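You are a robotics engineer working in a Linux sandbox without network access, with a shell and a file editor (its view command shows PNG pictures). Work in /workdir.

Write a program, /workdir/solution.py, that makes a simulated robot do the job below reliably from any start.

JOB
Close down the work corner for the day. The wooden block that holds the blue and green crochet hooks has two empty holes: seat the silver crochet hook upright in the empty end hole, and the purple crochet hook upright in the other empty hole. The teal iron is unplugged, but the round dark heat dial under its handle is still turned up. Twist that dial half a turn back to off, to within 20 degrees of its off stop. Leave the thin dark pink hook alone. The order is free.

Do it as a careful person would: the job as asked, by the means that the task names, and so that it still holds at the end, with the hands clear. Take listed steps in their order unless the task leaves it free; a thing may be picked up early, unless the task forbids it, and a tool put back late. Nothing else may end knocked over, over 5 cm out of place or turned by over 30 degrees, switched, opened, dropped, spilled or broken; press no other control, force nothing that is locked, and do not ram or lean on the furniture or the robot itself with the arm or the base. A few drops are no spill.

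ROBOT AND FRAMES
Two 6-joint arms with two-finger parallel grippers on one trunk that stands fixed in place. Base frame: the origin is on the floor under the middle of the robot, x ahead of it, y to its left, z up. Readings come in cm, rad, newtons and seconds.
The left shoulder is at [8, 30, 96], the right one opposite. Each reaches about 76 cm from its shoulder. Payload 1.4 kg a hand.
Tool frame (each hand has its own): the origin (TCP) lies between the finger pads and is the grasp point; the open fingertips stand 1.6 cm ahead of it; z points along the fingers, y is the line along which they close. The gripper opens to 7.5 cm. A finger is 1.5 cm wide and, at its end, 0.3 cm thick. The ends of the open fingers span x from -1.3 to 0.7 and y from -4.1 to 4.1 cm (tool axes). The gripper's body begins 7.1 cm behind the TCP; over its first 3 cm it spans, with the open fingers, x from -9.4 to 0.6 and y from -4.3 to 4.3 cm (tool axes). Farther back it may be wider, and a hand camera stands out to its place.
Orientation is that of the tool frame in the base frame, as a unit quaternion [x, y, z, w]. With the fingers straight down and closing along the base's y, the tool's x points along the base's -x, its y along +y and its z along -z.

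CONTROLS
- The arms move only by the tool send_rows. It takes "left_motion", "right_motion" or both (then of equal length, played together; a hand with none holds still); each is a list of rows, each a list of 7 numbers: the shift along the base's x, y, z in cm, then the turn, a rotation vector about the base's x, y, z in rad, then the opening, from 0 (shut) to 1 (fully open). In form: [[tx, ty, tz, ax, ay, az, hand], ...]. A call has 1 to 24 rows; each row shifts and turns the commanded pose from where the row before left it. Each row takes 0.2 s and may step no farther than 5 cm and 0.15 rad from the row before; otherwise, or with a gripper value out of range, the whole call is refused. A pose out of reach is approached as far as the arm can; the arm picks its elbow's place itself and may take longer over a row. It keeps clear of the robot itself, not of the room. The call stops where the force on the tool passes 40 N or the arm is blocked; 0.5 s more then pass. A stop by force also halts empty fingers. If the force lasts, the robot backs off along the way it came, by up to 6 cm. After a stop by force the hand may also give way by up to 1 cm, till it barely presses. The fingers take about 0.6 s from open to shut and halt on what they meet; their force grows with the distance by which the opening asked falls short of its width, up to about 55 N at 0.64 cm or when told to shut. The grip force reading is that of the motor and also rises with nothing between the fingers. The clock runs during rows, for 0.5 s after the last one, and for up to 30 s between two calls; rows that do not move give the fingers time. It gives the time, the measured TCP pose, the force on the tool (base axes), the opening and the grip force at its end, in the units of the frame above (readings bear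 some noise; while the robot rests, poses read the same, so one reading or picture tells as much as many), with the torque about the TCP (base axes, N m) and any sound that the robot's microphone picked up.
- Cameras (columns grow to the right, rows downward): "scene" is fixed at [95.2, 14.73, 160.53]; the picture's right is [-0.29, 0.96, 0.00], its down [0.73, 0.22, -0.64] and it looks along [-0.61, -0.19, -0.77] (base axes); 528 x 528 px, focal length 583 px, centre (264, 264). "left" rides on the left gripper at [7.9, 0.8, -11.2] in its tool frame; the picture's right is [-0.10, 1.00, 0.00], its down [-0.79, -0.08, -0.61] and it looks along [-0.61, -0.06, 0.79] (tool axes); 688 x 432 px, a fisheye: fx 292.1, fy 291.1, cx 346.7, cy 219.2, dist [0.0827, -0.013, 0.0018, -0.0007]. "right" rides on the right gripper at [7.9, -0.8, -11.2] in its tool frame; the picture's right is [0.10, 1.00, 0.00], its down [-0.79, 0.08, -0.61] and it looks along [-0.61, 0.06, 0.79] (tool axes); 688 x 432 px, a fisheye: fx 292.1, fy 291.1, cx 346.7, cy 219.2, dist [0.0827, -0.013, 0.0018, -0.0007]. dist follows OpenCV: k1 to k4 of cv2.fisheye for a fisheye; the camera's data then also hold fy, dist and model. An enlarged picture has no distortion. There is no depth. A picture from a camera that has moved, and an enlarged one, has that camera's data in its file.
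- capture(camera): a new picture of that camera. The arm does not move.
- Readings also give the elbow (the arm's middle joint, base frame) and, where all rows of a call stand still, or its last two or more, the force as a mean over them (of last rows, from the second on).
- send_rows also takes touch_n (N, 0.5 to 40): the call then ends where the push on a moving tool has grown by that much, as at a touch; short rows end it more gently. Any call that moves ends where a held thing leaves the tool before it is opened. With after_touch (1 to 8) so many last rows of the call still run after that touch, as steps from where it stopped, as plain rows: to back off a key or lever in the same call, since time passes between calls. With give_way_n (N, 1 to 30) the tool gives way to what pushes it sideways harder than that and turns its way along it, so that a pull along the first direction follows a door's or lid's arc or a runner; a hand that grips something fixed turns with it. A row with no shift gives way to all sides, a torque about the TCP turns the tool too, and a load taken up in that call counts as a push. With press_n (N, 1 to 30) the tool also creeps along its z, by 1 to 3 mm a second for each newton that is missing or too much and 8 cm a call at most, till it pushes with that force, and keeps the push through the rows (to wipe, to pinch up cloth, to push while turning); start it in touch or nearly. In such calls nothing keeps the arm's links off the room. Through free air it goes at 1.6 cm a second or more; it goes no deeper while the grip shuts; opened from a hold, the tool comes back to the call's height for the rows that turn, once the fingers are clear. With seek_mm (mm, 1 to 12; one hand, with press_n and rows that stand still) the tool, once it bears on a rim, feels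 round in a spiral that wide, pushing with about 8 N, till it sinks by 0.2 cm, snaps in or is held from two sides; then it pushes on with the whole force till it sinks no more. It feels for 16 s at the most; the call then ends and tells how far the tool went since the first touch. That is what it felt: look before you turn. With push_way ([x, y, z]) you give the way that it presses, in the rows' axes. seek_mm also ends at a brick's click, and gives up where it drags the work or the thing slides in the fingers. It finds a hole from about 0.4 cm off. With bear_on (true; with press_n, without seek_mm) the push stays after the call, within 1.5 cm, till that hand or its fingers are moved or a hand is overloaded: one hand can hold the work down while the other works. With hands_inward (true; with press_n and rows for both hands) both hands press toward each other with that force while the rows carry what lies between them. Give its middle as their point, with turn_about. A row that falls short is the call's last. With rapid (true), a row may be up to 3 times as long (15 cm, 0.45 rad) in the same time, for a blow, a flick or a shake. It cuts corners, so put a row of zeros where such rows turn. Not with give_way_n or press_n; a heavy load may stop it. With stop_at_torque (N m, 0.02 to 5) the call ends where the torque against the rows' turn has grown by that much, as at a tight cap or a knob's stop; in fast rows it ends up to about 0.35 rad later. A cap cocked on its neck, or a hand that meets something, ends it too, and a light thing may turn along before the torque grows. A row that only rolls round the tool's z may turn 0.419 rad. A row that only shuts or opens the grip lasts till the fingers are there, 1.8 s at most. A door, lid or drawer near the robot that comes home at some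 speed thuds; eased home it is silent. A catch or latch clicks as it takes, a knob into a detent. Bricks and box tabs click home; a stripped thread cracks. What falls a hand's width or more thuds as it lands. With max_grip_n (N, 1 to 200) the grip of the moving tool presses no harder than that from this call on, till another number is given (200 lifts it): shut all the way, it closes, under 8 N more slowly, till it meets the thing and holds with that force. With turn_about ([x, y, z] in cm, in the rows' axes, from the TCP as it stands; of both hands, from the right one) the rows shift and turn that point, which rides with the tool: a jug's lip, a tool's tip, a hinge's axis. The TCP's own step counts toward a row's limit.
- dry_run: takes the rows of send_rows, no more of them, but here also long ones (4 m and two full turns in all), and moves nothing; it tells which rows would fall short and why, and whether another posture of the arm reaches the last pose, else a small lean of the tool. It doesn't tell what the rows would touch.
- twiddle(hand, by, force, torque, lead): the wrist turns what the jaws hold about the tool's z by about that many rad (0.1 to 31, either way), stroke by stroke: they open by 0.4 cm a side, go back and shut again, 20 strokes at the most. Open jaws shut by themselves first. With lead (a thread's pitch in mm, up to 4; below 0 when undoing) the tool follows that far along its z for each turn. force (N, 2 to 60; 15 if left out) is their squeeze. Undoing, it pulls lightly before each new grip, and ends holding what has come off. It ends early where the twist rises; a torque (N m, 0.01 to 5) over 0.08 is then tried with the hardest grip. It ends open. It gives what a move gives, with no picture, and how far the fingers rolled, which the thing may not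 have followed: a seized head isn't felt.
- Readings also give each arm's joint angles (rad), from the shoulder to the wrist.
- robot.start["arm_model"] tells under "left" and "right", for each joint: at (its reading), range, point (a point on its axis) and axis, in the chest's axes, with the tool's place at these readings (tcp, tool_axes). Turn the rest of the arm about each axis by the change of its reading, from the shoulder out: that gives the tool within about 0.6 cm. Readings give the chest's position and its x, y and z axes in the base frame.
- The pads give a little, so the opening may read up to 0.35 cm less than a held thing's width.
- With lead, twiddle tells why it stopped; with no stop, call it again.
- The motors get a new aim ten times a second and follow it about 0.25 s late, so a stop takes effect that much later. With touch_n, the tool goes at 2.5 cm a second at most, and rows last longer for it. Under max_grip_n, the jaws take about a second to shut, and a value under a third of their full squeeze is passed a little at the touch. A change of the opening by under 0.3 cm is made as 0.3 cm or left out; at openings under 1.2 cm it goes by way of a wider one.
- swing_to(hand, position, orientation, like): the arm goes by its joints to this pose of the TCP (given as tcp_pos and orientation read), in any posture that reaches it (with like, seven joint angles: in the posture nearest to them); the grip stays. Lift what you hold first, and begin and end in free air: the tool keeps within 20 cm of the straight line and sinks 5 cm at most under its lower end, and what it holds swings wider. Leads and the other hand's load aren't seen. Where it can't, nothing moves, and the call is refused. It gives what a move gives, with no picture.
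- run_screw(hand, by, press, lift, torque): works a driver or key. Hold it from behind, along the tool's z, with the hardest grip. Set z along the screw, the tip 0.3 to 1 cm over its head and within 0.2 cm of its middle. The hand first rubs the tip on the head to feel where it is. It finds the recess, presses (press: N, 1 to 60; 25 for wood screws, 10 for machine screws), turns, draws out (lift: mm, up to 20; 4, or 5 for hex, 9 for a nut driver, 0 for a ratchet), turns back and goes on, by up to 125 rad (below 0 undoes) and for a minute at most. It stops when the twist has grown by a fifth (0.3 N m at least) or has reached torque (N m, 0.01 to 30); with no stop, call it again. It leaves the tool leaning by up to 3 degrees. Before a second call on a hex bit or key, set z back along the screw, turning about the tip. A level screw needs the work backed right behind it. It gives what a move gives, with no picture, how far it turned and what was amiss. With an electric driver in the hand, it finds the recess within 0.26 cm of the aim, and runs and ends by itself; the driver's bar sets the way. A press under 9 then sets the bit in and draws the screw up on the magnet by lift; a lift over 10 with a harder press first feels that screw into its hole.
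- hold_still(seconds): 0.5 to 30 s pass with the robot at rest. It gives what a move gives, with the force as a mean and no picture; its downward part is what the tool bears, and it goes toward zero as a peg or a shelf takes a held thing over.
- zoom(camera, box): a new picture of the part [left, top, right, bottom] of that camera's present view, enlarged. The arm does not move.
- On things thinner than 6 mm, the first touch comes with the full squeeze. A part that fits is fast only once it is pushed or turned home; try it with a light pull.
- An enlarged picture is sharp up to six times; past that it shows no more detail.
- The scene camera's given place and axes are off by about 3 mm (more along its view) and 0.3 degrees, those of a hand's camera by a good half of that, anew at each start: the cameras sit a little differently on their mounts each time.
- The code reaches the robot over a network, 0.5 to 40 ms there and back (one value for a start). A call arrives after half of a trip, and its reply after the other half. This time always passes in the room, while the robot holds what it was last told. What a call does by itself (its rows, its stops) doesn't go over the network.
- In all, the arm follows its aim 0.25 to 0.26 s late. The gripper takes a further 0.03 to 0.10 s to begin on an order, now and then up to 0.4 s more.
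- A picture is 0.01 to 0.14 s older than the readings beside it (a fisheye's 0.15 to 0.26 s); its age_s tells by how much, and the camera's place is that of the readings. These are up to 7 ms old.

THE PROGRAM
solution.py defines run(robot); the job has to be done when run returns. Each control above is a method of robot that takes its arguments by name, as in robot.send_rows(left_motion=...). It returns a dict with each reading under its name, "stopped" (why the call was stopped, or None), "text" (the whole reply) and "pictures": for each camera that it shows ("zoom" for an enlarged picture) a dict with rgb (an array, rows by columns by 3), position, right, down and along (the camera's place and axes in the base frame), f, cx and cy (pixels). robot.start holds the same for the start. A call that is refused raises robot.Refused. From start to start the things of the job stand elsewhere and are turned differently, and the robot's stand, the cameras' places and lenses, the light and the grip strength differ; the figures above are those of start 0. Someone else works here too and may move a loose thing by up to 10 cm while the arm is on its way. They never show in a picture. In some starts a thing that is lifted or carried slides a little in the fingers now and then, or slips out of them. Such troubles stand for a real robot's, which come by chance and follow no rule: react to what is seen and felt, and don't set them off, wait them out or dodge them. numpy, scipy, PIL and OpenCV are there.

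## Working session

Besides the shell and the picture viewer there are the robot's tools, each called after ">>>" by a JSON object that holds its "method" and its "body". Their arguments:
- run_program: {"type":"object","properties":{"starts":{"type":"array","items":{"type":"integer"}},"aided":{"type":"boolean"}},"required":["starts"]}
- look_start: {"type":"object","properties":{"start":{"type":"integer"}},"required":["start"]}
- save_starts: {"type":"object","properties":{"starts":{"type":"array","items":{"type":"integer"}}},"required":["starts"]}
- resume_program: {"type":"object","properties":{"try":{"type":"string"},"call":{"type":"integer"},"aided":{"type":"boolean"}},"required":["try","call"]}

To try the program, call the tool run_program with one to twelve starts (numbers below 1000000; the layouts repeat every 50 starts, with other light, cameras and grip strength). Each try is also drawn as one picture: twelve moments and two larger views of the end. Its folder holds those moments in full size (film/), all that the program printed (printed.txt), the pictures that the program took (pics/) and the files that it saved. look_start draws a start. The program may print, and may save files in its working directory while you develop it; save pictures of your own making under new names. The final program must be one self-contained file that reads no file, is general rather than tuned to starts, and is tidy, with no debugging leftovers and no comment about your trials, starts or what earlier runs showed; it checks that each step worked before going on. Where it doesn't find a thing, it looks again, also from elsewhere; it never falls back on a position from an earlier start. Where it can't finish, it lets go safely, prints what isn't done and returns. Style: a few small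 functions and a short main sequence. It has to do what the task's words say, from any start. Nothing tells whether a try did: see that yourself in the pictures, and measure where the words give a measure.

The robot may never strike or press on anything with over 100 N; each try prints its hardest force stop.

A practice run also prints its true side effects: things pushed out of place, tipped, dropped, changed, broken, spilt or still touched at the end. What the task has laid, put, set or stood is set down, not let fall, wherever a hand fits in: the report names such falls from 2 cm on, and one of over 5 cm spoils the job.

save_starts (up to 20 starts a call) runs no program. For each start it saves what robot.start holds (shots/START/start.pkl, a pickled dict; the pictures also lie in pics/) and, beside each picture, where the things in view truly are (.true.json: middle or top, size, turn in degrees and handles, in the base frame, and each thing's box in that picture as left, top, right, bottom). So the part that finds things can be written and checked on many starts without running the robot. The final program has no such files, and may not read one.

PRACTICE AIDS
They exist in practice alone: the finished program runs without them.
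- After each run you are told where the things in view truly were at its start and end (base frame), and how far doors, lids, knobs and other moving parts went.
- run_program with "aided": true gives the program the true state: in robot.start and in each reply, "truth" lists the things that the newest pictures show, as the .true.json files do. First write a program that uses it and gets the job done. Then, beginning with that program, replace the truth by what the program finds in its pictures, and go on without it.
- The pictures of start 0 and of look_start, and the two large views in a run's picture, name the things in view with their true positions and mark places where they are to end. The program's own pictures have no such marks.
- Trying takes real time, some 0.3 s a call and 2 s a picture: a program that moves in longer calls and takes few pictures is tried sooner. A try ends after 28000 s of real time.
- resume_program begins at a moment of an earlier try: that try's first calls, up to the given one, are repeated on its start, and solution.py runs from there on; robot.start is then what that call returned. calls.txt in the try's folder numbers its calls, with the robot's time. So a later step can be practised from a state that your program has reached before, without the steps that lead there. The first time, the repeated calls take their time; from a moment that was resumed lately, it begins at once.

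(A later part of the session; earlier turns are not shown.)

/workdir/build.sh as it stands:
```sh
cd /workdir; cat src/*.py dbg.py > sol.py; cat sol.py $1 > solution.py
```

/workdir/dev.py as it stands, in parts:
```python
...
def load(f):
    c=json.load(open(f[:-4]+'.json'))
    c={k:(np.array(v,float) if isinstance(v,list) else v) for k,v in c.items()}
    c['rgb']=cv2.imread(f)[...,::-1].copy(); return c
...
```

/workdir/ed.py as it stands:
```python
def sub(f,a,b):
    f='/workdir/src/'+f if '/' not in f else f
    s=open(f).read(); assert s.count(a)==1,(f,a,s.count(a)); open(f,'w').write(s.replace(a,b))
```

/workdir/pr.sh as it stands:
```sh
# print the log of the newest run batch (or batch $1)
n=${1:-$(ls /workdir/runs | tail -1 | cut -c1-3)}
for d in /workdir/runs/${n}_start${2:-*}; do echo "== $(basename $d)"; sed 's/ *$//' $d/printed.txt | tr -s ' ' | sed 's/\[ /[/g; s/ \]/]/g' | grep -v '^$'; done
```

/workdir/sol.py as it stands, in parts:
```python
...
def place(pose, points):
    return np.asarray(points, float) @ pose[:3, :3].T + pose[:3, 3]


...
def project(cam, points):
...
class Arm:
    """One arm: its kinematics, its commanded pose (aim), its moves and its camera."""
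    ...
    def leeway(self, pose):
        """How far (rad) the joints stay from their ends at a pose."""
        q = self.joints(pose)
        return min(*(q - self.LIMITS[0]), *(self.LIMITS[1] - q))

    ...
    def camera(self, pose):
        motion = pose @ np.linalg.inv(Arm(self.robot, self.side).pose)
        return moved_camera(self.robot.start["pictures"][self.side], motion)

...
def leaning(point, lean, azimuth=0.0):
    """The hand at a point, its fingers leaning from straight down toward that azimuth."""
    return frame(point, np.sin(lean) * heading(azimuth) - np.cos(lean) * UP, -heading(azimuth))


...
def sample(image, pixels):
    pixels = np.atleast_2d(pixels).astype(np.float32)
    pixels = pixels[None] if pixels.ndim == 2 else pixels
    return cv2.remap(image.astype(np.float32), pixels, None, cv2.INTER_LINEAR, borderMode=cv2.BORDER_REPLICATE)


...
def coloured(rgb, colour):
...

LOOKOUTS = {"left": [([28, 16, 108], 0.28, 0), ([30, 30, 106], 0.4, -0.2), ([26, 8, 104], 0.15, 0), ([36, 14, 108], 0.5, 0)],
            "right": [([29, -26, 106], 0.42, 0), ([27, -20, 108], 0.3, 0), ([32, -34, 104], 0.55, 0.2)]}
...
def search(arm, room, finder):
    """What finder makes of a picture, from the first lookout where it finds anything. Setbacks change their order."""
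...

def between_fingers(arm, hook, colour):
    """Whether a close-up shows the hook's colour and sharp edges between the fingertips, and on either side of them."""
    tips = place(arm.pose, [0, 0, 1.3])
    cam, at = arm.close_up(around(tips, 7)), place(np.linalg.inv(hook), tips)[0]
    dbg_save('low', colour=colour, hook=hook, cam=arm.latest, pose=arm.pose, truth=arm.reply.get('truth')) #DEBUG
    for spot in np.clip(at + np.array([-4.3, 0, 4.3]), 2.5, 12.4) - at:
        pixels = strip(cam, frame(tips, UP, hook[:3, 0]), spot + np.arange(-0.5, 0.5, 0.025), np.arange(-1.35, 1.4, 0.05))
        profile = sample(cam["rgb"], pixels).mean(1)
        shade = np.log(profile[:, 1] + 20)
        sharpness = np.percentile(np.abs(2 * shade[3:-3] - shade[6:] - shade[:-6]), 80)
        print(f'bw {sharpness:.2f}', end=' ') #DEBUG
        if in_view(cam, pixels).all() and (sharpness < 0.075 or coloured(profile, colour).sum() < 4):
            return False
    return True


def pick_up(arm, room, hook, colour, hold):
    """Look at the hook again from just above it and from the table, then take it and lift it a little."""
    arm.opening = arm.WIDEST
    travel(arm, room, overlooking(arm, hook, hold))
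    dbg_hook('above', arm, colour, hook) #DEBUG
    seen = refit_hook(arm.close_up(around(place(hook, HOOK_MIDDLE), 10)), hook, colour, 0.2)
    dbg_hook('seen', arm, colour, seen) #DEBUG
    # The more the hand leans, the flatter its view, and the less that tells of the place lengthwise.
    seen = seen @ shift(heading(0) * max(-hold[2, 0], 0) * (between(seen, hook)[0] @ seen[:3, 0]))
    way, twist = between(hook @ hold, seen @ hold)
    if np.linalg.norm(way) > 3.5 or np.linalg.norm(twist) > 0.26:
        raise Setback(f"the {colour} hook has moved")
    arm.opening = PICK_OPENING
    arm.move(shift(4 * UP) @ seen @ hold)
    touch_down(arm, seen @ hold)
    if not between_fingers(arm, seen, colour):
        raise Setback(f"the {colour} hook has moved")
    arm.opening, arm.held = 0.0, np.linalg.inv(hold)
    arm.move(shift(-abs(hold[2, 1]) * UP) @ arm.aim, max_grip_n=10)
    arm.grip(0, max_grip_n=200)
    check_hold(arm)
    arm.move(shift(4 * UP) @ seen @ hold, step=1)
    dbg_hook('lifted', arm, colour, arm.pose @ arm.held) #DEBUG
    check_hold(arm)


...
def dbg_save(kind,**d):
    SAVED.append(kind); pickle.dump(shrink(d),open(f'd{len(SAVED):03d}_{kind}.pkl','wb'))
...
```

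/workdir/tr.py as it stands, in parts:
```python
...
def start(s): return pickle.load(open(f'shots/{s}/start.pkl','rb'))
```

View /workdir/my/a.png

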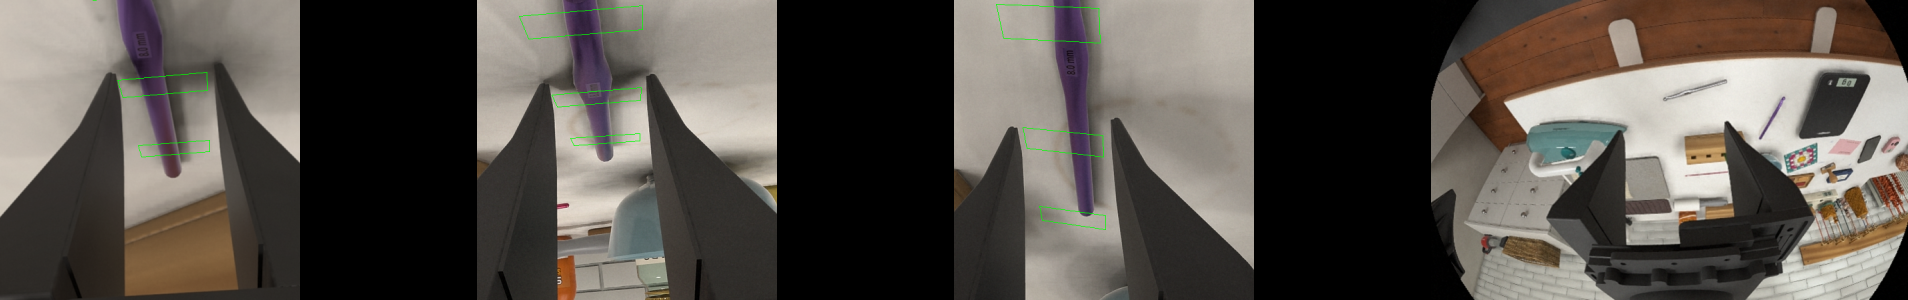

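```bash
cd /workdir && python - <<'E'
from ed import sub
sub('8_pick.py','''    for spot in np.clip(at + np.array([-4.3, 0, 4.3]), 2.5, 12.4) - at:
''','''    for spot in np.clip(at + np.array([-4.3, 0, 4.3]), 3.6, 11.3) - at:
''')
sub('8_pick.py','''        profile = sample(cam["rgb"], pixels).mean(1)
        shade = np.log(profile[:, 1] + 20)
''','''        shade = np.log(sample(cam["rgb"][..., 1], pixels).mean(1) + 20)
''')
sub('8_pick.py','(sharpness < 0.075 or coloured(profile, colour).sum() < 4):','sharpness < 0.075:')
sub('8_pick.py','''def between_fingers(arm, hook, colour):
    """Whether a close-up shows the hook's colour and sharp edges''','''def between_fingers(arm, hook):
    """Whether a close-up shows the hook's sharp edges''')
sub('8_pick.py','between_fingers(arm, seen, colour)','between_fingers(arm, seen)')
sub('8_pick.py',"dbg_save('low', colour=colour, ","dbg_save('low', ")
sub('7_room.py','([26, 8, 104], 0.15, 0)','([27, 7, 106], 0.48, 0.15)')
E
sh build.sh; python - <<'E'
from sol import *
class R: start=pickle.load(open('shots/0/start.pkl','rb'))
L=Arm(R,'left')
for l in LOOKOUTS['left']:
    p=leaning(*l); c=L.camera(p)
    print(round(L.leeway(p),2),project(c,place(p,[[0,-3.9,1.6],[0,3.9,1.6]])).round().tolist(),project(c,[[65,7,79.5],[65,28,79.5],[28,15,74]]).round().tolist())
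E
for b in 026 027; do for d in runs/${b}_*; do echo -n "${d#*start}:"; grep -B1 'sunk .* of [4-6]\.[0-9][0-9]' $d/printed.txt | grep -o 'grip \[[^]]*\]' | tr -d ']' | awk '{printf "%s,",$NF}'; echo -n ' '; done; echo; done; sh pr.sh 027 31 | grep -B2 "'stopped in row" | cut -c1-150;  sh pr.sh 027 28 | grep -A5 "row 6" | tail -4| cut -c1-150; grep -h 'of 4.6 ' runs/02[5-7]*/printed.txt | grep -o 'sunk [0-9.]*' | cut -d' ' -f2 | sort -n | awk '{a[NR]=$1} END{print NR,a[1],a[2],a[3],a[4],a[5],a[6],a[10],a[int(NR/2)],a[NR-3],a[NR]}'
```

```text
0.03 [[271.0, 192.0], [420.0, 180.0]] [[316.0, 213.0], [417.0, 205.0], [331.0, 11.0]]
0.25 [[271.0, 192.0], [420.0, 180.0]] [[285.0, 202.0], [382.0, 182.0], [222.0, 13.0]]
0.13 [[271.0, 192.0], [420.0, 180.0]] [[328.0, 177.0], [427.0, 177.0], [399.0, -23.0]]
0.27 [[271.0, 192.0], [420.0, 180.0]] [[314.0, 139.0], [429.0, 130.0], [333.0, -111.0]]
11:0.12,0.27, 12:-0.3, 13:-0.08, 14:0.,0.17, 15:0.46,0.34, 16:-0.01,0.11,0.13, 17:-0.44, 18:-0.38,-0.36, 20:-0.19, 21:-0.02, 23:-0.09, 9:-0.58,-0.38, 
14:0.17,0.2, 26:0.03,0.11, 28:-0.13,-0.02, 29:-0.1,-0.07, 30:0.17,0.18, 31:-0.46,-0.44, 32:-0.31,-0.38, 33:-0.16, 34:-0.25,-0.26, 53:0.04, 60:-0.64,-0.67, 74:-0.61,-0.58, 
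0.1 0.3 0.9 1.4 1.4 1.5 held up [-2.3, 1.3, 7.1] sunk 1.46 of 4.6 [0.08 0. -1.43]
bw 0.40 bw 0.32 bw 0.32 lifted [38.95 11.63 78.01] -75 w 0.82 ([38.9, 10.7, 77.4], -77.0, 0)
['t: 514.2', "left joints allow a turn about the tool's z of: [1.571, -2.618]", 'stopped in row 7 (left hand): the held thing left the tool; the comma
above [42.34 26.28 74.4] -75 w 7.48 ([42.2, 25.1, 74.4], -75.0, 0)
fit 0.49 seen [42.16 25.77 74.4] -75 w 7.48 ([42.2, 25.1, 74.4], -75.0, 0)
0.6 1.1 1.6 1.7 1.7 held up [-2.5, 0.7, 6.9] sunk 1.68 of 4.6 [0.03 0.04 -1.64]
bw 0.46 bw 0.48 bw 0.20 lifted [42. 25.76 77.73] -75 w 0.67 ([41.9, 25.0, 77.0], -75.0, 1)
174 0.56 1.24 1.34 1.43 1.46 1.57 1.68 2.3 3.06 3.17
```

```bash
cd /workdir && cat > t26.py <<'E'
import glob,re,sys,numpy as np
num=lambda s:np.array([float(x) for x in s.split()])
E=[];n=0
for f in sorted(glob.glob(f'runs/{sys.argv[1]}_*/printed.txt')):
    seq=[]
    for l in open(f):
        m=re.search(r'butt \[(.*?)\].*grip \[(.*?)\](?:.*err \[(.*?)\])?',l)
        if m:
            seq.append(num(m.group(2))[0]); b=num(m.group(1))
            if m.group(3): E.append(num(m.group(3)))
        m=re.search(r'sunk (\S+) of (\S+)',l)
        if m and seq:
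            s,d=map(float,m.groups()); n+=1
            if np.ptp(seq)>.6 or len(seq)>8 or d-s>.5 or not 5.4<seq[-1]<7.4 or abs(b[:2]).max()>.15: print(f[5:-12],seq,s,d,b)
            seq=[]
print(n,np.sqrt((np.array(E)**2).mean(0)),np.abs(E).max(0)) if E else print(n)
E
python t26.py '02[67]'
```

```text
026_start14 [np.float64(4.5)] 3.07 4.6 [-11.57   2.6    4.58]
026_start15 [np.float64(5.6), np.float64(5.61), np.float64(5.56), np.float64(5.52), np.float64(5.52), np.float64(5.62), np.float64(5.63), np.float64(5.62), np.float64(5.62)] 5.32 5.24 [0.01 0.01 0.94]
026_start16 [np.float64(6.59), np.float64(6.48), np.float64(6.48)] 0.71 5.04 [ 0.04 -0.01  0.74]
027_start30 [np.float64(5.83), np.float64(5.73), np.float64(5.73)] 0.66 5.04 [0.07 0.02 0.74]
51 [0.18747299 0.08504816 0.65060747] [2.66 0.53 9.68]
```

```bash
cd /workdir && cat > final.sh <<'E'
cd /workdir; cat src/*.py | grep -v '#DEBUG' | sed -e :a -e '/^\n*$/{$d;N;ba' -e '}' > solution.py
E
sh final.sh; wc -l solution.py; awk 'length>120{print FNR": "length}' solution.py | tr '\n' ' '; python -m pyflakes solution.py 2>&1 | head -3; python - <<'E'
import re,ast,collections
s=open('solution.py').read(); t=ast.parse(s)
names=collections.Counter(re.findall(r'\w+',s))
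defs=[n.name for n in ast.walk(t) if isinstance(n,(ast.FunctionDef,ast.ClassDef))]+[n.id for n in ast.walk(t) if isinstance(n,ast.Name) and isinstance(n.ctx,ast.Store)]
print([d for d in defs if names[d]<2])
for f in ast.walk(t):
    if isinstance(f,ast.FunctionDef):
        used={n.id for n in ast.walk(f) if isinstance(n,ast.Name) and isinstance(n.ctx,ast.Load)}
        un=[a.arg for a in f.args.args if a.arg not in used]+[n.id for n in ast.walk(f) if isinstance(n,ast.Name) and isinstance(n.ctx,ast.Store) and n.id not in used and n.id!='_']
        if un: print(f.name,un)
E
grep -n "print\|dbg\|truth" solution.py
```

```text
1081 solution.py
565: 122 575: 126 647: 121 658: 123 669: 121 675: 121 679: 124 692: 128 730: 123 805: 124 887: 122 
python3.13: No module named pyflakes
[]
under ['self']
1068:            print(f"{what}: {trouble}")
1071:    print(f"NOT DONE: {what}")
```

>>> {"method": "run_program", "body": {"starts": [80,81,100,101,104,105,108,122,127,128]}}

```text
start 80: the program ran to its end; ended at 295 s after 230 calls; force stops 0; side effects: none; picture: runs/028_start80/film.png
truly, at the start (base frame, cm): iron heat dial middle [48.0, -17.5, 81.9], turned to 180.0 degrees (shut 0.0, open 270.0); crochet hook middle [40.0, 8.5, 74.4], turned -92.0 degrees; fourth hook slot top [57.0, 14.0, 75.0], turned -90.0 degrees; crochet hook middle [44.6, 31.9, 74.4], turned 136.0 degrees; third hook slot top [57.0, 18.0, 75.0], turned -90.0 degrees; crochet hook middle [57.0, 26.0, 82.5], turned 9.0 degrees; iron middle [48.0, -16.0, 81.6], turned -90.0 degrees; crochet hook middle [56.5, 22.5, 82.4], turned 136.0 degrees; yarn scale tare button middle [38.4, 48.5, 75.9], slid to -0.0 (shut 0.0, open 0.2); hook stand middle [57.0, 20.0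, 76.7], turned -90.0 degrees; yarn scale middle [47.0, 54.0, 74.9], turned -90.0 degrees; bead bowl middle [68.0, 36.0, 76.6], turned -90.0 degrees; crochet hook middle [73.0, 18.0, 74.2], turned -90.0 degrees; cotton lining middle [74.5, -20.4, 75.3], its own corners [[64.6, -9.7, 75.3], [63.5, -29.1, 75.3], [83.1, -30.4, 75.7], [84.3, -11.0, 75.3]], 100% lying open; granny square middle [70.0, 52.0, 74.3], its own corners [[62.1, 55.0, 74.3], [67.0, 44.1, 74.3], [77.9, 49.0, 74.3], [73.0, 59.9, 74.3]], 100% lying open; felt pressing mat middle [74.0, -14.5, 74.6], turned -90.0 degrees
truly, at the end (base frame, cm): iron heat dial middle [48.0, -17.5, 81.9], turned to 0.2 degrees (shut 0.0, open 270.0); crochet hook middle [57.0, 14.0, 82.5], turned 92.0 degrees; fourth hook slot top [57.0, 14.0, 75.0], turned -90.0 degrees; crochet hook middle [56.9, 18.1, 82.5], turned 55.0 degrees; third hook slot top [57.0, 18.0, 75.0], turned -90.0 degrees; iron middle [48.0, -16.0, 81.6], turned -90.0 degrees; crochet hook middle [56.5, 22.5, 82.4], turned 136.0 degrees; crochet hook middle [57.0, 26.0, 82.5], turned -126.0 degrees; hook stand middle [57.0, 20.0, 76.7], turned -90.0 degrees
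truly, parts that move: iron heat dial turns from 0 (shut) to 270 (open) degrees: 180 at the start, 0.2 to 180 on the way, 0.2 at the end; yarn scale tare button slides from 0 (shut) to 2 (open) mm: -0 at the start, -0 to -0 on the way, -0 at the end

start 81: the program ran to its end; ended at 301 s after 241 calls; force stops 0; side effects: none; picture: runs/028_start81/film.png
truly, at the start (base frame, cm): iron heat dial middle [48.0, -22.5, 81.9], turned to 180.0 degrees (shut 0.0, open 270.0); crochet hook middle [39.6, 10.6, 74.4], turned -77.0 degrees; fourth hook slot top [57.0, 9.0, 75.0], turned -90.0 degrees; crochet hook middle [50.5, 30.7, 74.4], turned 164.0 degrees; third hook slot top [57.0, 13.0, 75.0], turned -90.0 degrees; iron middle [48.0, -21.0, 81.6], turned -90.0 degrees; yarn scale tare button middle [38.4, 43.5, 75.9], slid to -0.0 (shut 0.0, open 0.2); crochet hook middle [57.0, 21.0, 82.5], turned 9.0 degrees; crochet hook middle [56.5, 17.5, 82.4], turned 136.0 degrees; yarn scale middle [47.0, 49.0, 74.9], turned -90.0 degrees; hook stand middle [57.0, 15.0, 76.7], turned -90.0 degrees; bead bowl middle [68.0, 31.0, 76.6], turned -90.0 degrees; cotton lining middle [74.5, -25.4, 75.3], its own corners [[64.6, -14.7, 75.3], [63.5, -34.1, 75.3], [83.1, -35.4, 75.7], [84.3, -16.0, 75.3]], 100% lying open; granny square middle [70.0, 47.0, 74.3], its own corners [[62.1, 50.0, 74.3], [67.0, 39.1, 74.3], [77.9, 44.0, 74.3], [73.0, 54.9, 74.3]], 100% lying open; felt pressing mat middle [74.0, -19.5, 74.6], turned -90.0 degrees; crochet hook middle [73.0, 13.0, 74.2], turned -90.0 degrees
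truly, at the end (base frame, cm): iron heat dial middle [48.0, -22.5, 81.9], turned to 0.7 degrees (shut 0.0, open 270.0); crochet hook middle [57.1, 9.0, 82.5], turned 97.0 degrees; fourth hook slot top [57.0, 9.0, 75.0], turned -90.0 degrees; crochet hook middle [57.0, 13.0, 82.5], turned 54.0 degrees; third hook slot top [57.0, 13.0, 75.0], turned -90.0 degrees; iron middle [48.0, -21.0, 81.6], turned -90.0 degrees; crochet hook middle [56.4, 17.5, 82.4], turned 137.0 degrees; crochet hook middle [57.0, 21.0, 82.5], turned -129.0 degrees; hook stand middle [57.0, 15.0, 76.7], turned -90.0 degrees; yarn scale tare button middle [38.4, 43.5, 75.9], slid to -0.0 (shut 0.0, open 0.2)
truly, parts that move: iron heat dial turns from 0 (shut) to 270 (open) degrees: 180 at the start, -0 to 180 on the way, 0.7 at the end; yarn scale tare button slides from 0 (shut) to 2 (open) mm: -0 at the start, -0 to -0 on the way, -0 at the end

start 100: the program ran to its end; ended at 257 s after 193 calls; force stops 0; side effects: none; picture: runs/028_start100/film.png
truly, at the start (base frame, cm): iron heat dial middle [53.0, -22.5, 81.9], turned to 180.0 degrees (shut 0.0, open 270.0); crochet hook middle [44.7, 8.7, 74.4], turned -13.0 degrees; fourth hook slot top [62.0, 9.0, 75.0], turned -90.0 degrees; crochet hook middle [49.5, 27.6, 74.4], turned 111.0 degrees; third hook slot top [62.0, 13.0, 75.0], turned -90.0 degrees; yarn scale tare button middle [43.4, 43.5, 75.9], slid to -0.0 (shut 0.0, open 0.2); iron middle [53.0, -21.0, 81.6], turned -90.0 degrees; crochet hook middle [62.0, 21.0, 82.5], turned 9.0 degrees; crochet hook middle [61.5, 17.5, 82.4], turned 136.0 degrees; yarn scale middle [52.0, 49.0, 74.9], turned -90.0 degrees; hook stand middle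 [62.0, 15.0, 76.7], turned -90.0 degrees; bead bowl middle [73.0, 31.0, 76.6], turned -90.0 degrees; granny square middle [75.0, 47.0, 74.3], its own corners [[67.1, 50.0, 74.3], [72.0, 39.1, 74.3], [82.9, 44.0, 74.3], [78.0, 54.9, 74.3]], 100% lying open; cotton lining middle [79.5, -25.4, 75.3], its own corners [[69.6, -14.7, 75.3], [68.5, -34.1, 75.3], [88.1, -35.4, 75.7], [89.3, -16.0, 75.3]], 100% lying open; felt pressing mat middle [79.0, -19.5, 74.6], turned -90.0 degrees; crochet hook middle [78.0, 13.0, 74.2], turned -90.0 degrees
truly, at the end (base frame, cm): iron heat dial middle [53.0, -22.5, 81.9], turned to 0.2 degrees (shut 0.0, open 270.0); crochet hook middle [62.0, 9.2, 82.5], turned 31.0 degrees; fourth hook slot top [62.0, 9.0, 75.0], turned -90.0 degrees; crochet hook middle [62.0, 13.2, 82.5], turned 54.0 degrees; third hook slot top [62.0, 13.0, 75.0], turned -90.0 degrees; iron middle [53.0, -21.0, 81.6], turned -90.0 degrees; crochet hook middle [61.5, 17.5, 82.4], turned 136.0 degrees; crochet hook middle [62.0, 21.0, 82.5], turned -113.0 degrees; yarn scale tare button middle [43.4, 43.5, 75.9], slid to -0.0 (shut 0.0, open 0.2)
truly, parts that move: iron heat dial turns from 0 (shut) to 270 (open) degrees: 180 at the start, -0 to 180 on the way, 0.2 at the end; yarn scale tare button slides from 0 (shut) to 2 (open) mm: -0 at the start, -0 to -0 on the way, -0 at the end

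start 101: the program ran to its end; ended at 347 s after 276 calls; force stops 0; side effects: none; picture: runs/028_start101/film.png
truly, at the start (base frame, cm): iron heat dial middle [48.0, -27.5, 81.9], turned to 180.0 degrees (shut 0.0, open 270.0); crochet hook middle [34.3, 7.3, 74.4], turned 100.0 degrees; fourth hook slot top [57.0, 4.0, 75.0], turned -90.0 degrees; crochet hook middle [45.1, 17.9, 74.4], turned -70.0 degrees; third hook slot top [57.0, 8.0, 75.0], turned -90.0 degrees; iron middle [48.0, -26.0, 81.6], turned -90.0 degrees; yarn scale tare button middle [38.4, 38.5, 75.9], slid to -0.0 (shut 0.0, open 0.2); yarn scale middle [47.0, 44.0, 74.9], turned -90.0 degrees; crochet hook middle [57.0, 16.0, 82.5], turned 9.0 degrees; crochet hook middle [56.5, 12.5, 82.4], turned 136.0 degrees; hook stand middle [57.0, 10.0, 76.7], turned -90.0 degrees; bead bowl middle [68.0, 26.0, 76.6], turned -90.0 degrees; granny square middle [70.0, 42.0, 74.3], its own corners [[62.1, 45.0, 74.3], [67.0, 34.1, 74.3], [77.9, 39.0, 74.3], [73.0, 49.9, 74.3]], 100% lying open; cotton lining middle [74.5, -30.4, 75.3], its own corners [[64.6, -19.7, 75.3], [63.5, -39.1, 75.3], [83.1, -40.4, 75.7], [84.3, -21.0, 75.3]], 100% lying open; felt pressing mat middle [74.0, -24.5, 74.6], turned -90.0 degrees; crochet hook middle [73.0, 8.0, 74.2], turned -90.0 degrees
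truly, at the end (base frame, cm): iron heat dial middle [48.0, -27.5, 81.9], turned to 0.4 degrees (shut 0.0, open 270.0); crochet hook middle [57.0, 4.1, 82.5], turned 66.0 degrees; fourth hook slot top [57.0, 4.0, 75.0], turned -90.0 degrees; crochet hook middle [57.0, 8.1, 82.5], turned 54.0 degrees; third hook slot top [57.0, 8.0, 75.0], turned -90.0 degrees; iron middle [48.0, -26.0, 81.6], turned -90.0 degrees; crochet hook middle [56.5, 12.5, 82.4], turned 136.0 degrees; crochet hook middle [57.0, 16.0, 82.5], turned -104.0 degrees; yarn scale tare button middle [38.4, 38.5, 75.9], slid to -0.0 (shut 0.0, open 0.2); hook stand middle [57.0, 10.0, 76.7], turned -90.0 degrees
truly, parts that move: iron heat dial turns from 0 (shut) to 270 (open) degrees: 180 at the start, -0 to 180 on the way, 0.4 at the end; yarn scale tare button slides from 0 (shut) to 2 (open) mm: -0 at the start, -0 to -0 on the way, -0 at the end
seating the silver hook: the silver hook has moved

start 104: the program ran to its end; ended at 274 s after 210 calls; force stops 0; side effects: none; picture: runs/028_start104/film.png
truly, at the start (base frame, cm): iron heat dial middle [48.0, -22.5, 81.9], turned to 180.0 degrees (shut 0.0, open 270.0); crochet hook middle [37.7, 9.1, 74.4], turned -66.0 degrees; fourth hook slot top [57.0, 9.0, 75.0], turned -90.0 degrees; crochet hook middle [47.9, 33.1, 74.4], turned -157.0 degrees; third hook slot top [57.0, 13.0, 75.0], turned -90.0 degrees; iron middle [48.0, -21.0, 81.6], turned -90.0 degrees; yarn scale tare button middle [38.4, 43.5, 75.9], slid to -0.0 (shut 0.0, open 0.2); crochet hook middle [57.0, 21.0, 82.5], turned 9.0 degrees; crochet hook middle [56.5, 17.5, 82.4], turned 136.0 degrees; yarn scale middle [47.0, 49.0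, 74.9], turned -90.0 degrees; hook stand middle [57.0, 15.0, 76.7], turned -90.0 degrees; bead bowl middle [68.0, 31.0, 76.6], turned -90.0 degrees; cotton lining middle [74.5, -25.4, 75.3], its own corners [[64.6, -14.7, 75.3], [63.5, -34.1, 75.3], [83.1, -35.4, 75.7], [84.3, -16.0, 75.3]], 100% lying open; granny square middle [70.0, 47.0, 74.3], its own corners [[62.1, 50.0, 74.3], [67.0, 39.1, 74.3], [77.9, 44.0, 74.3], [73.0, 54.9, 74.3]], 100% lying open; felt pressing mat middle [74.0, -19.5, 74.6], turned -90.0 degrees; crochet hook middle [73.0, 13.0, 74.2], turned -90.0 degrees
truly, at the end (base frame, cm): iron heat dial middle [48.0, -22.5, 81.9], turned to 0.3 degrees (shut 0.0, open 270.0); crochet hook middle [57.0, 9.0, 82.5], turned -135.0 degrees; fourth hook slot top [57.0, 9.0, 75.0], turned -90.0 degrees; crochet hook middle [57.0, 13.0, 82.5], turned 54.0 degrees; third hook slot top [57.0, 13.0, 75.0], turned -90.0 degrees; iron middle [48.0, -21.0, 81.6], turned -90.0 degrees; crochet hook middle [56.5, 17.5, 82.4], turned 136.0 degrees; crochet hook middle [57.0, 21.0, 82.5], turned -117.0 degrees; hook stand middle [57.0, 15.0, 76.7], turned -90.0 degrees; yarn scale tare button middle [38.4, 43.5, 75.9], slid to -0.0 (shut 0.0, open 0.2)
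truly, parts that move: iron heat dial turns from 0 (shut) to 270 (open) degrees: 180 at the start, -0 to 180 on the way, 0.3 at the end; yarn scale tare button slides from 0 (shut) to 2 (open) mm: -0 at the start, -0 to -0 on the way, -0 at the end
seating the purple hook: the purple hook has moved

start 105: the program ran to its end; ended at 318 s after 247 calls; force stops 0; side effects: none; picture: runs/028_start105/film.png
truly, at the start (base frame, cm): iron heat dial middle [48.0, -27.5, 81.9], turned to 180.0 degrees (shut 0.0, open 270.0); crochet hook middle [38.4, 5.8, 74.4], turned 153.0 degrees; fourth hook slot top [57.0, 4.0, 75.0], turned -90.0 degrees; crochet hook middle [50.4, 23.6, 74.4], turned 104.0 degrees; third hook slot top [57.0, 8.0, 75.0], turned -90.0 degrees; iron middle [48.0, -26.0, 81.6], turned -90.0 degrees; yarn scale tare button middle [38.4, 38.5, 75.9], slid to -0.0 (shut 0.0, open 0.2); yarn scale middle [47.0, 44.0, 74.9], turned -90.0 degrees; crochet hook middle [57.0, 16.0, 82.5], turned 9.0 degrees; crochet hook middle [56.5, 12.5, 82.4], turned 136.0 degrees; hook stand middle [57.0, 10.0, 76.7], turned -90.0 degrees; bead bowl middle [68.0, 26.0, 76.6], turned -90.0 degrees; granny square middle [70.0, 42.0, 74.3], its own corners [[62.1, 45.0, 74.3], [67.0, 34.1, 74.3], [77.9, 39.0, 74.3], [73.0, 49.9, 74.3]], 100% lying open; cotton lining middle [74.5, -30.4, 75.3], its own corners [[64.6, -19.7, 75.3], [63.5, -39.1, 75.3], [83.1, -40.4, 75.7], [84.3, -21.0, 75.3]], 100% lying open; felt pressing mat middle [74.0, -24.5, 74.6], turned -90.0 degrees; crochet hook middle [73.0, 8.0, 74.2], turned -90.0 degrees
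truly, at the end (base frame, cm): iron heat dial middle [48.1, -27.5, 81.9], turned to 0.4 degrees (shut 0.0, open 270.0); crochet hook middle [57.1, 4.0, 82.5], turned -157.0 degrees; fourth hook slot top [57.0, 4.0, 75.0], turned -90.0 degrees; crochet hook middle [56.8, 8.1, 82.5], turned 55.0 degrees; third hook slot top [57.0, 8.0, 75.0], turned -90.0 degrees; iron middle [48.1, -26.0, 81.6], turned -90.0 degrees; crochet hook middle [56.4, 12.5, 82.4], turned 136.0 degrees; crochet hook middle [57.0, 16.0, 82.5], turned -121.0 degrees; yarn scale tare button middle [38.4, 38.5, 75.9], slid to -0.0 (shut 0.0, open 0.2); hook stand middle [57.0, 10.0, 76.7], turned -90.0 degrees
truly, parts that move: iron heat dial turns from 0 (shut) to 270 (open) degrees: 180 at the start, 0 to 180 on the way, 0.4 at the end; yarn scale tare button slides from 0 (shut) to 2 (open) mm: -0 at the start, -0 to -0 on the way, -0 at the end
seating the purple hook: the purple hook has moved

start 108: the program ran to its end; ended at 302 s after 247 calls; force stops 0; side effects: none; picture: runs/028_start108/film.png
truly, at the start (base frame, cm): iron heat dial middle [48.0, -22.5, 81.9], turned to 180.0 degrees (shut 0.0, open 270.0); crochet hook middle [44.9, 12.4, 74.4], turned 139.0 degrees; fourth hook slot top [57.0, 9.0, 75.0], turned -90.0 degrees; crochet hook middle [52.7, 31.8, 74.4], turned 78.0 degrees; third hook slot top [57.0, 13.0, 75.0], turned -90.0 degrees; iron middle [48.0, -21.0, 81.6], turned -90.0 degrees; yarn scale tare button middle [38.4, 43.5, 75.9], slid to -0.0 (shut 0.0, open 0.2); crochet hook middle [57.0, 21.0, 82.5], turned 9.0 degrees; crochet hook middle [56.5, 17.5, 82.4], turned 136.0 degrees; yarn scale middle [47.0, 49.0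, 74.9], turned -90.0 degrees; hook stand middle [57.0, 15.0, 76.7], turned -90.0 degrees; bead bowl middle [68.0, 31.0, 76.6], turned -90.0 degrees; cotton lining middle [74.5, -25.4, 75.3], its own corners [[64.6, -14.7, 75.3], [63.5, -34.1, 75.3], [83.1, -35.4, 75.7], [84.3, -16.0, 75.3]], 100% lying open; granny square middle [70.0, 47.0, 74.3], its own corners [[62.1, 50.0, 74.3], [67.0, 39.1, 74.3], [77.9, 44.0, 74.3], [73.0, 54.9, 74.3]], 100% lying open; felt pressing mat middle [74.0, -19.5, 74.6], turned -90.0 degrees; crochet hook middle [73.0, 13.0, 74.2], turned -90.0 degrees
truly, at the end (base frame, cm): iron heat dial middle [48.0, -22.5, 81.9], turned to 0.3 degrees (shut 0.0, open 270.0); crochet hook middle [57.0, 9.1, 82.5], turned 107.0 degrees; fourth hook slot top [57.0, 9.0, 75.0], turned -90.0 degrees; crochet hook middle [57.1, 12.9, 82.5], turned 53.0 degrees; third hook slot top [57.0, 13.0, 75.0], turned -90.0 degrees; iron middle [48.0, -21.0, 81.6], turned -90.0 degrees; crochet hook middle [56.5, 17.5, 82.4], turned 136.0 degrees; crochet hook middle [57.0, 21.0, 82.5], turned -112.0 degrees; hook stand middle [57.0, 15.0, 76.7], turned -90.0 degrees; yarn scale tare button middle [38.4, 43.5, 75.9], slid to -0.0 (shut 0.0, open 0.2)
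truly, parts that move: iron heat dial turns from 0 (shut) to 270 (open) degrees: 180 at the start, -0 to 180 on the way, 0.3 at the end; yarn scale tare button slides from 0 (shut) to 2 (open) mm: -0 at the start, -0 to -0 on the way, -0 at the end

start 122: the program ran to its end; ended at 471 s after 338 calls; force stops 0; side effects: none; picture: runs/028_start122/film.png
truly, at the start (base frame, cm): iron heat dial middle [48.0, -17.5, 81.9], turned to 180.0 degrees (shut 0.0, open 270.0); crochet hook middle [41.3, 16.8, 74.4], turned -74.0 degrees; fourth hook slot top [57.0, 14.0, 75.0], turned -90.0 degrees; crochet hook middle [47.1, 33.9, 74.4], turned -162.0 degrees; third hook slot top [57.0, 18.0, 75.0], turned -90.0 degrees; crochet hook middle [57.0, 26.0, 82.5], turned 9.0 degrees; iron middle [48.0, -16.0, 81.6], turned -90.0 degrees; crochet hook middle [56.5, 22.5, 82.4], turned 136.0 degrees; yarn scale tare button middle [38.4, 48.5, 75.9], slid to -0.0 (shut 0.0, open 0.2); hook stand middle [57.0, 20.0, 76.7], turned -90.0 degrees; yarn scale middle [47.0, 54.0, 74.9], turned -90.0 degrees; bead bowl middle [68.0, 36.0, 76.6], turned -90.0 degrees; cotton lining middle [74.5, -20.4, 75.3], its own corners [[64.6, -9.7, 75.3], [63.5, -29.1, 75.3], [83.1, -30.4, 75.7], [84.3, -11.0, 75.3]], 100% lying open; crochet hook middle [73.0, 18.0, 74.2], turned -90.0 degrees; felt pressing mat middle [74.0, -14.5, 74.6], turned -90.0 degrees; granny square middle [70.0, 52.0, 74.3], its own corners [[62.1, 55.0, 74.3], [67.0, 44.1, 74.3], [77.9, 49.0, 74.3], [73.0, 59.9, 74.3]], 100% lying open
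truly, at the end (base frame, cm): iron heat dial middle [48.9, -17.6, 81.9], turned to 0.1 degrees (shut 0.0, open 270.0); crochet hook middle [57.0, 14.1, 82.5], turned 72.0 degrees; fourth hook slot top [57.0, 14.0, 75.0], turned -90.0 degrees; crochet hook middle [56.9, 18.1, 82.5], turned 54.0 degrees; third hook slot top [57.0, 18.0, 75.0], turned -90.0 degrees; iron middle [48.9, -16.1, 81.6], turned -91.0 degrees; crochet hook middle [56.5, 22.5, 82.4], turned 136.0 degrees; crochet hook middle [57.0, 26.0, 82.5], turned -121.0 degrees; hook stand middle [57.0, 20.0, 76.7], turned -90.0 degrees
truly, parts that move: iron heat dial turns from 0 (shut) to 270 (open) degrees: 180 at the start, -0 to 180 on the way, 0.1 at the end; yarn scale tare button slides from 0 (shut) to 2 (open) mm: -0 at the start, -0 to -0 on the way, -0 at the end
turning the dial off: the dial does not follow the fingertip

start 127: the program ran to its end; ended at 258 s after 202 calls; force stops 0; side effects: none; picture: runs/028_start127/film.png
truly, at the start (base frame, cm): iron heat dial middle [43.0, -27.5, 81.9], turned to 180.0 degrees (shut 0.0, open 270.0); crochet hook middle [39.1, -1.0, 74.4], turned -29.0 degrees; fourth hook slot top [52.0, 4.0, 75.0], turned -90.0 degrees; crochet hook middle [42.0, 25.6, 74.4], turned 13.0 degrees; iron middle [43.0, -26.0, 81.6], turned -90.0 degrees; yarn scale tare button middle [33.4, 38.5, 75.9], slid to -0.0 (shut 0.0, open 0.2); crochet hook middle [52.0, 16.0, 82.5], turned 9.0 degrees; yarn scale middle [42.0, 44.0, 74.9], turned -90.0 degrees; crochet hook middle [51.5, 12.5, 82.4], turned 136.0 degrees; hook stand middle [52.0, 10.0, 76.7], turned -90.0 degrees; bead bowl middle [63.0, 26.0, 76.6], turned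 -90.0 degrees; granny square middle [65.0, 42.0, 74.3], its own corners [[57.1, 45.0, 74.3], [62.0, 34.1, 74.3], [72.9, 39.0, 74.3], [68.0, 49.9, 74.3]], 100% lying open; cotton lining middle [69.5, -30.4, 75.3], its own corners [[59.6, -19.7, 75.3], [58.5, -39.1, 75.3], [78.1, -40.4, 75.7], [79.3, -21.0, 75.3]], 100% lying open; felt pressing mat middle [69.0, -24.5, 74.6], turned -90.0 degrees; crochet hook middle [68.0, 8.0, 74.2], turned -90.0 degrees; care card middle [61.5, 60.0, 74.0], turned -103.0 degrees
truly, at the end (base frame, cm): iron heat dial middle [43.1, -27.5, 81.9], turned to 0.2 degrees (shut 0.0, open 270.0); crochet hook middle [52.0, 4.0, 82.5], turned 137.0 degrees; fourth hook slot top [52.0, 4.0, 75.0], turned -90.0 degrees; crochet hook middle [52.1, 7.9, 82.5], turned 53.0 degrees; third hook slot top [52.0, 8.0, 75.0], turned -90.0 degrees; iron middle [43.1, -26.0, 81.6], turned -90.0 degrees; crochet hook middle [51.5, 12.5, 82.4], turned 136.0 degrees; crochet hook middle [52.0, 16.0, 82.5], turned -124.0 degrees; yarn scale tare button middle [33.4, 38.5, 75.9], slid to -0.0 (shut 0.0, open 0.2); hook stand middle [52.0, 10.0, 76.7], turned -90.0 degrees; yarn scale middle [42.0, 44.0, 74.9], turned -90.0 degrees
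truly, parts that move: iron heat dial turns from 0 (shut) to 270 (open) degrees: 180 at the start, -0 to 180.5 on the way, 0.2 at the end; yarn scale tare button slides from 0 (shut) to 2 (open) mm: -0 at the start, -0 to -0 on the way, -0 at the end

start 128: the program ran to its end; ended at 261 s after 202 calls; force stops 0; side effects: none; picture: runs/028_start128/film.png
truly, at the start (base frame, cm): iron heat dial middle [48.0, -22.5, 81.9], turned to 180.0 degrees (shut 0.0, open 270.0); crochet hook middle [43.1, 12.8, 74.4], turned -85.0 degrees; fourth hook slot top [57.0, 9.0, 75.0], turned -90.0 degrees; crochet hook middle [47.1, 30.1, 74.4], turned 166.0 degrees; third hook slot top [57.0, 13.0, 75.0], turned -90.0 degrees; iron middle [48.0, -21.0, 81.6], turned -90.0 degrees; yarn scale tare button middle [38.4, 43.5, 75.9], slid to -0.0 (shut 0.0, open 0.2); crochet hook middle [57.0, 21.0, 82.5], turned 9.0 degrees; crochet hook middle [56.5, 17.5, 82.4], turned 136.0 degrees; yarn scale middle [47.0, 49.0, 74.9], turned -90.0 degrees; hook stand middle [57.0, 15.0, 76.7], turned -90.0 degrees; bead bowl middle [68.0, 31.0, 76.6], turned -90.0 degrees; cotton lining middle [74.5, -25.4, 75.3], its own corners [[64.6, -14.7, 75.3], [63.5, -34.1, 75.3], [83.1, -35.4, 75.7], [84.3, -16.0, 75.3]], 100% lying open; granny square middle [70.0, 47.0, 74.3], its own corners [[62.1, 50.0, 74.3], [67.0, 39.1, 74.3], [77.9, 44.0, 74.3], [73.0, 54.9, 74.3]], 100% lying open; felt pressing mat middle [74.0, -19.5, 74.6], turned -90.0 degrees; crochet hook middle [73.0, 13.0, 74.2], turned -90.0 degrees
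truly, at the end (base frame, cm): iron heat dial middle [48.0, -22.5, 81.9], turned to 0.2 degrees (shut 0.0, open 270.0); crochet hook middle [56.9, 9.1, 82.5], turned 66.0 degrees; fourth hook slot top [57.0, 9.0, 75.0], turned -90.0 degrees; crochet hook middle [57.1, 13.0, 82.5], turned 58.0 degrees; third hook slot top [57.0, 13.0, 75.0], turned -90.0 degrees; iron middle [48.0, -21.0, 81.6], turned -90.0 degrees; crochet hook middle [56.4, 17.5, 82.4], turned 136.0 degrees; crochet hook middle [57.0, 21.0, 82.5], turned 143.0 degrees; hook stand middle [57.0, 15.0, 76.7], turned -90.0 degrees; yarn scale tare button middle [38.4, 43.5, 75.9], slid to -0.0 (shut 0.0, open 0.2)
truly, parts that move: iron heat dial turns from 0 (shut) to 270 (open) degrees: 180 at the start, -0 to 180 on the way, 0.2 at the end; yarn scale tare button slides from 0 (shut) to 2 (open) mm: -0 at the start, -0 to -0 on the way, -0 at the end
```

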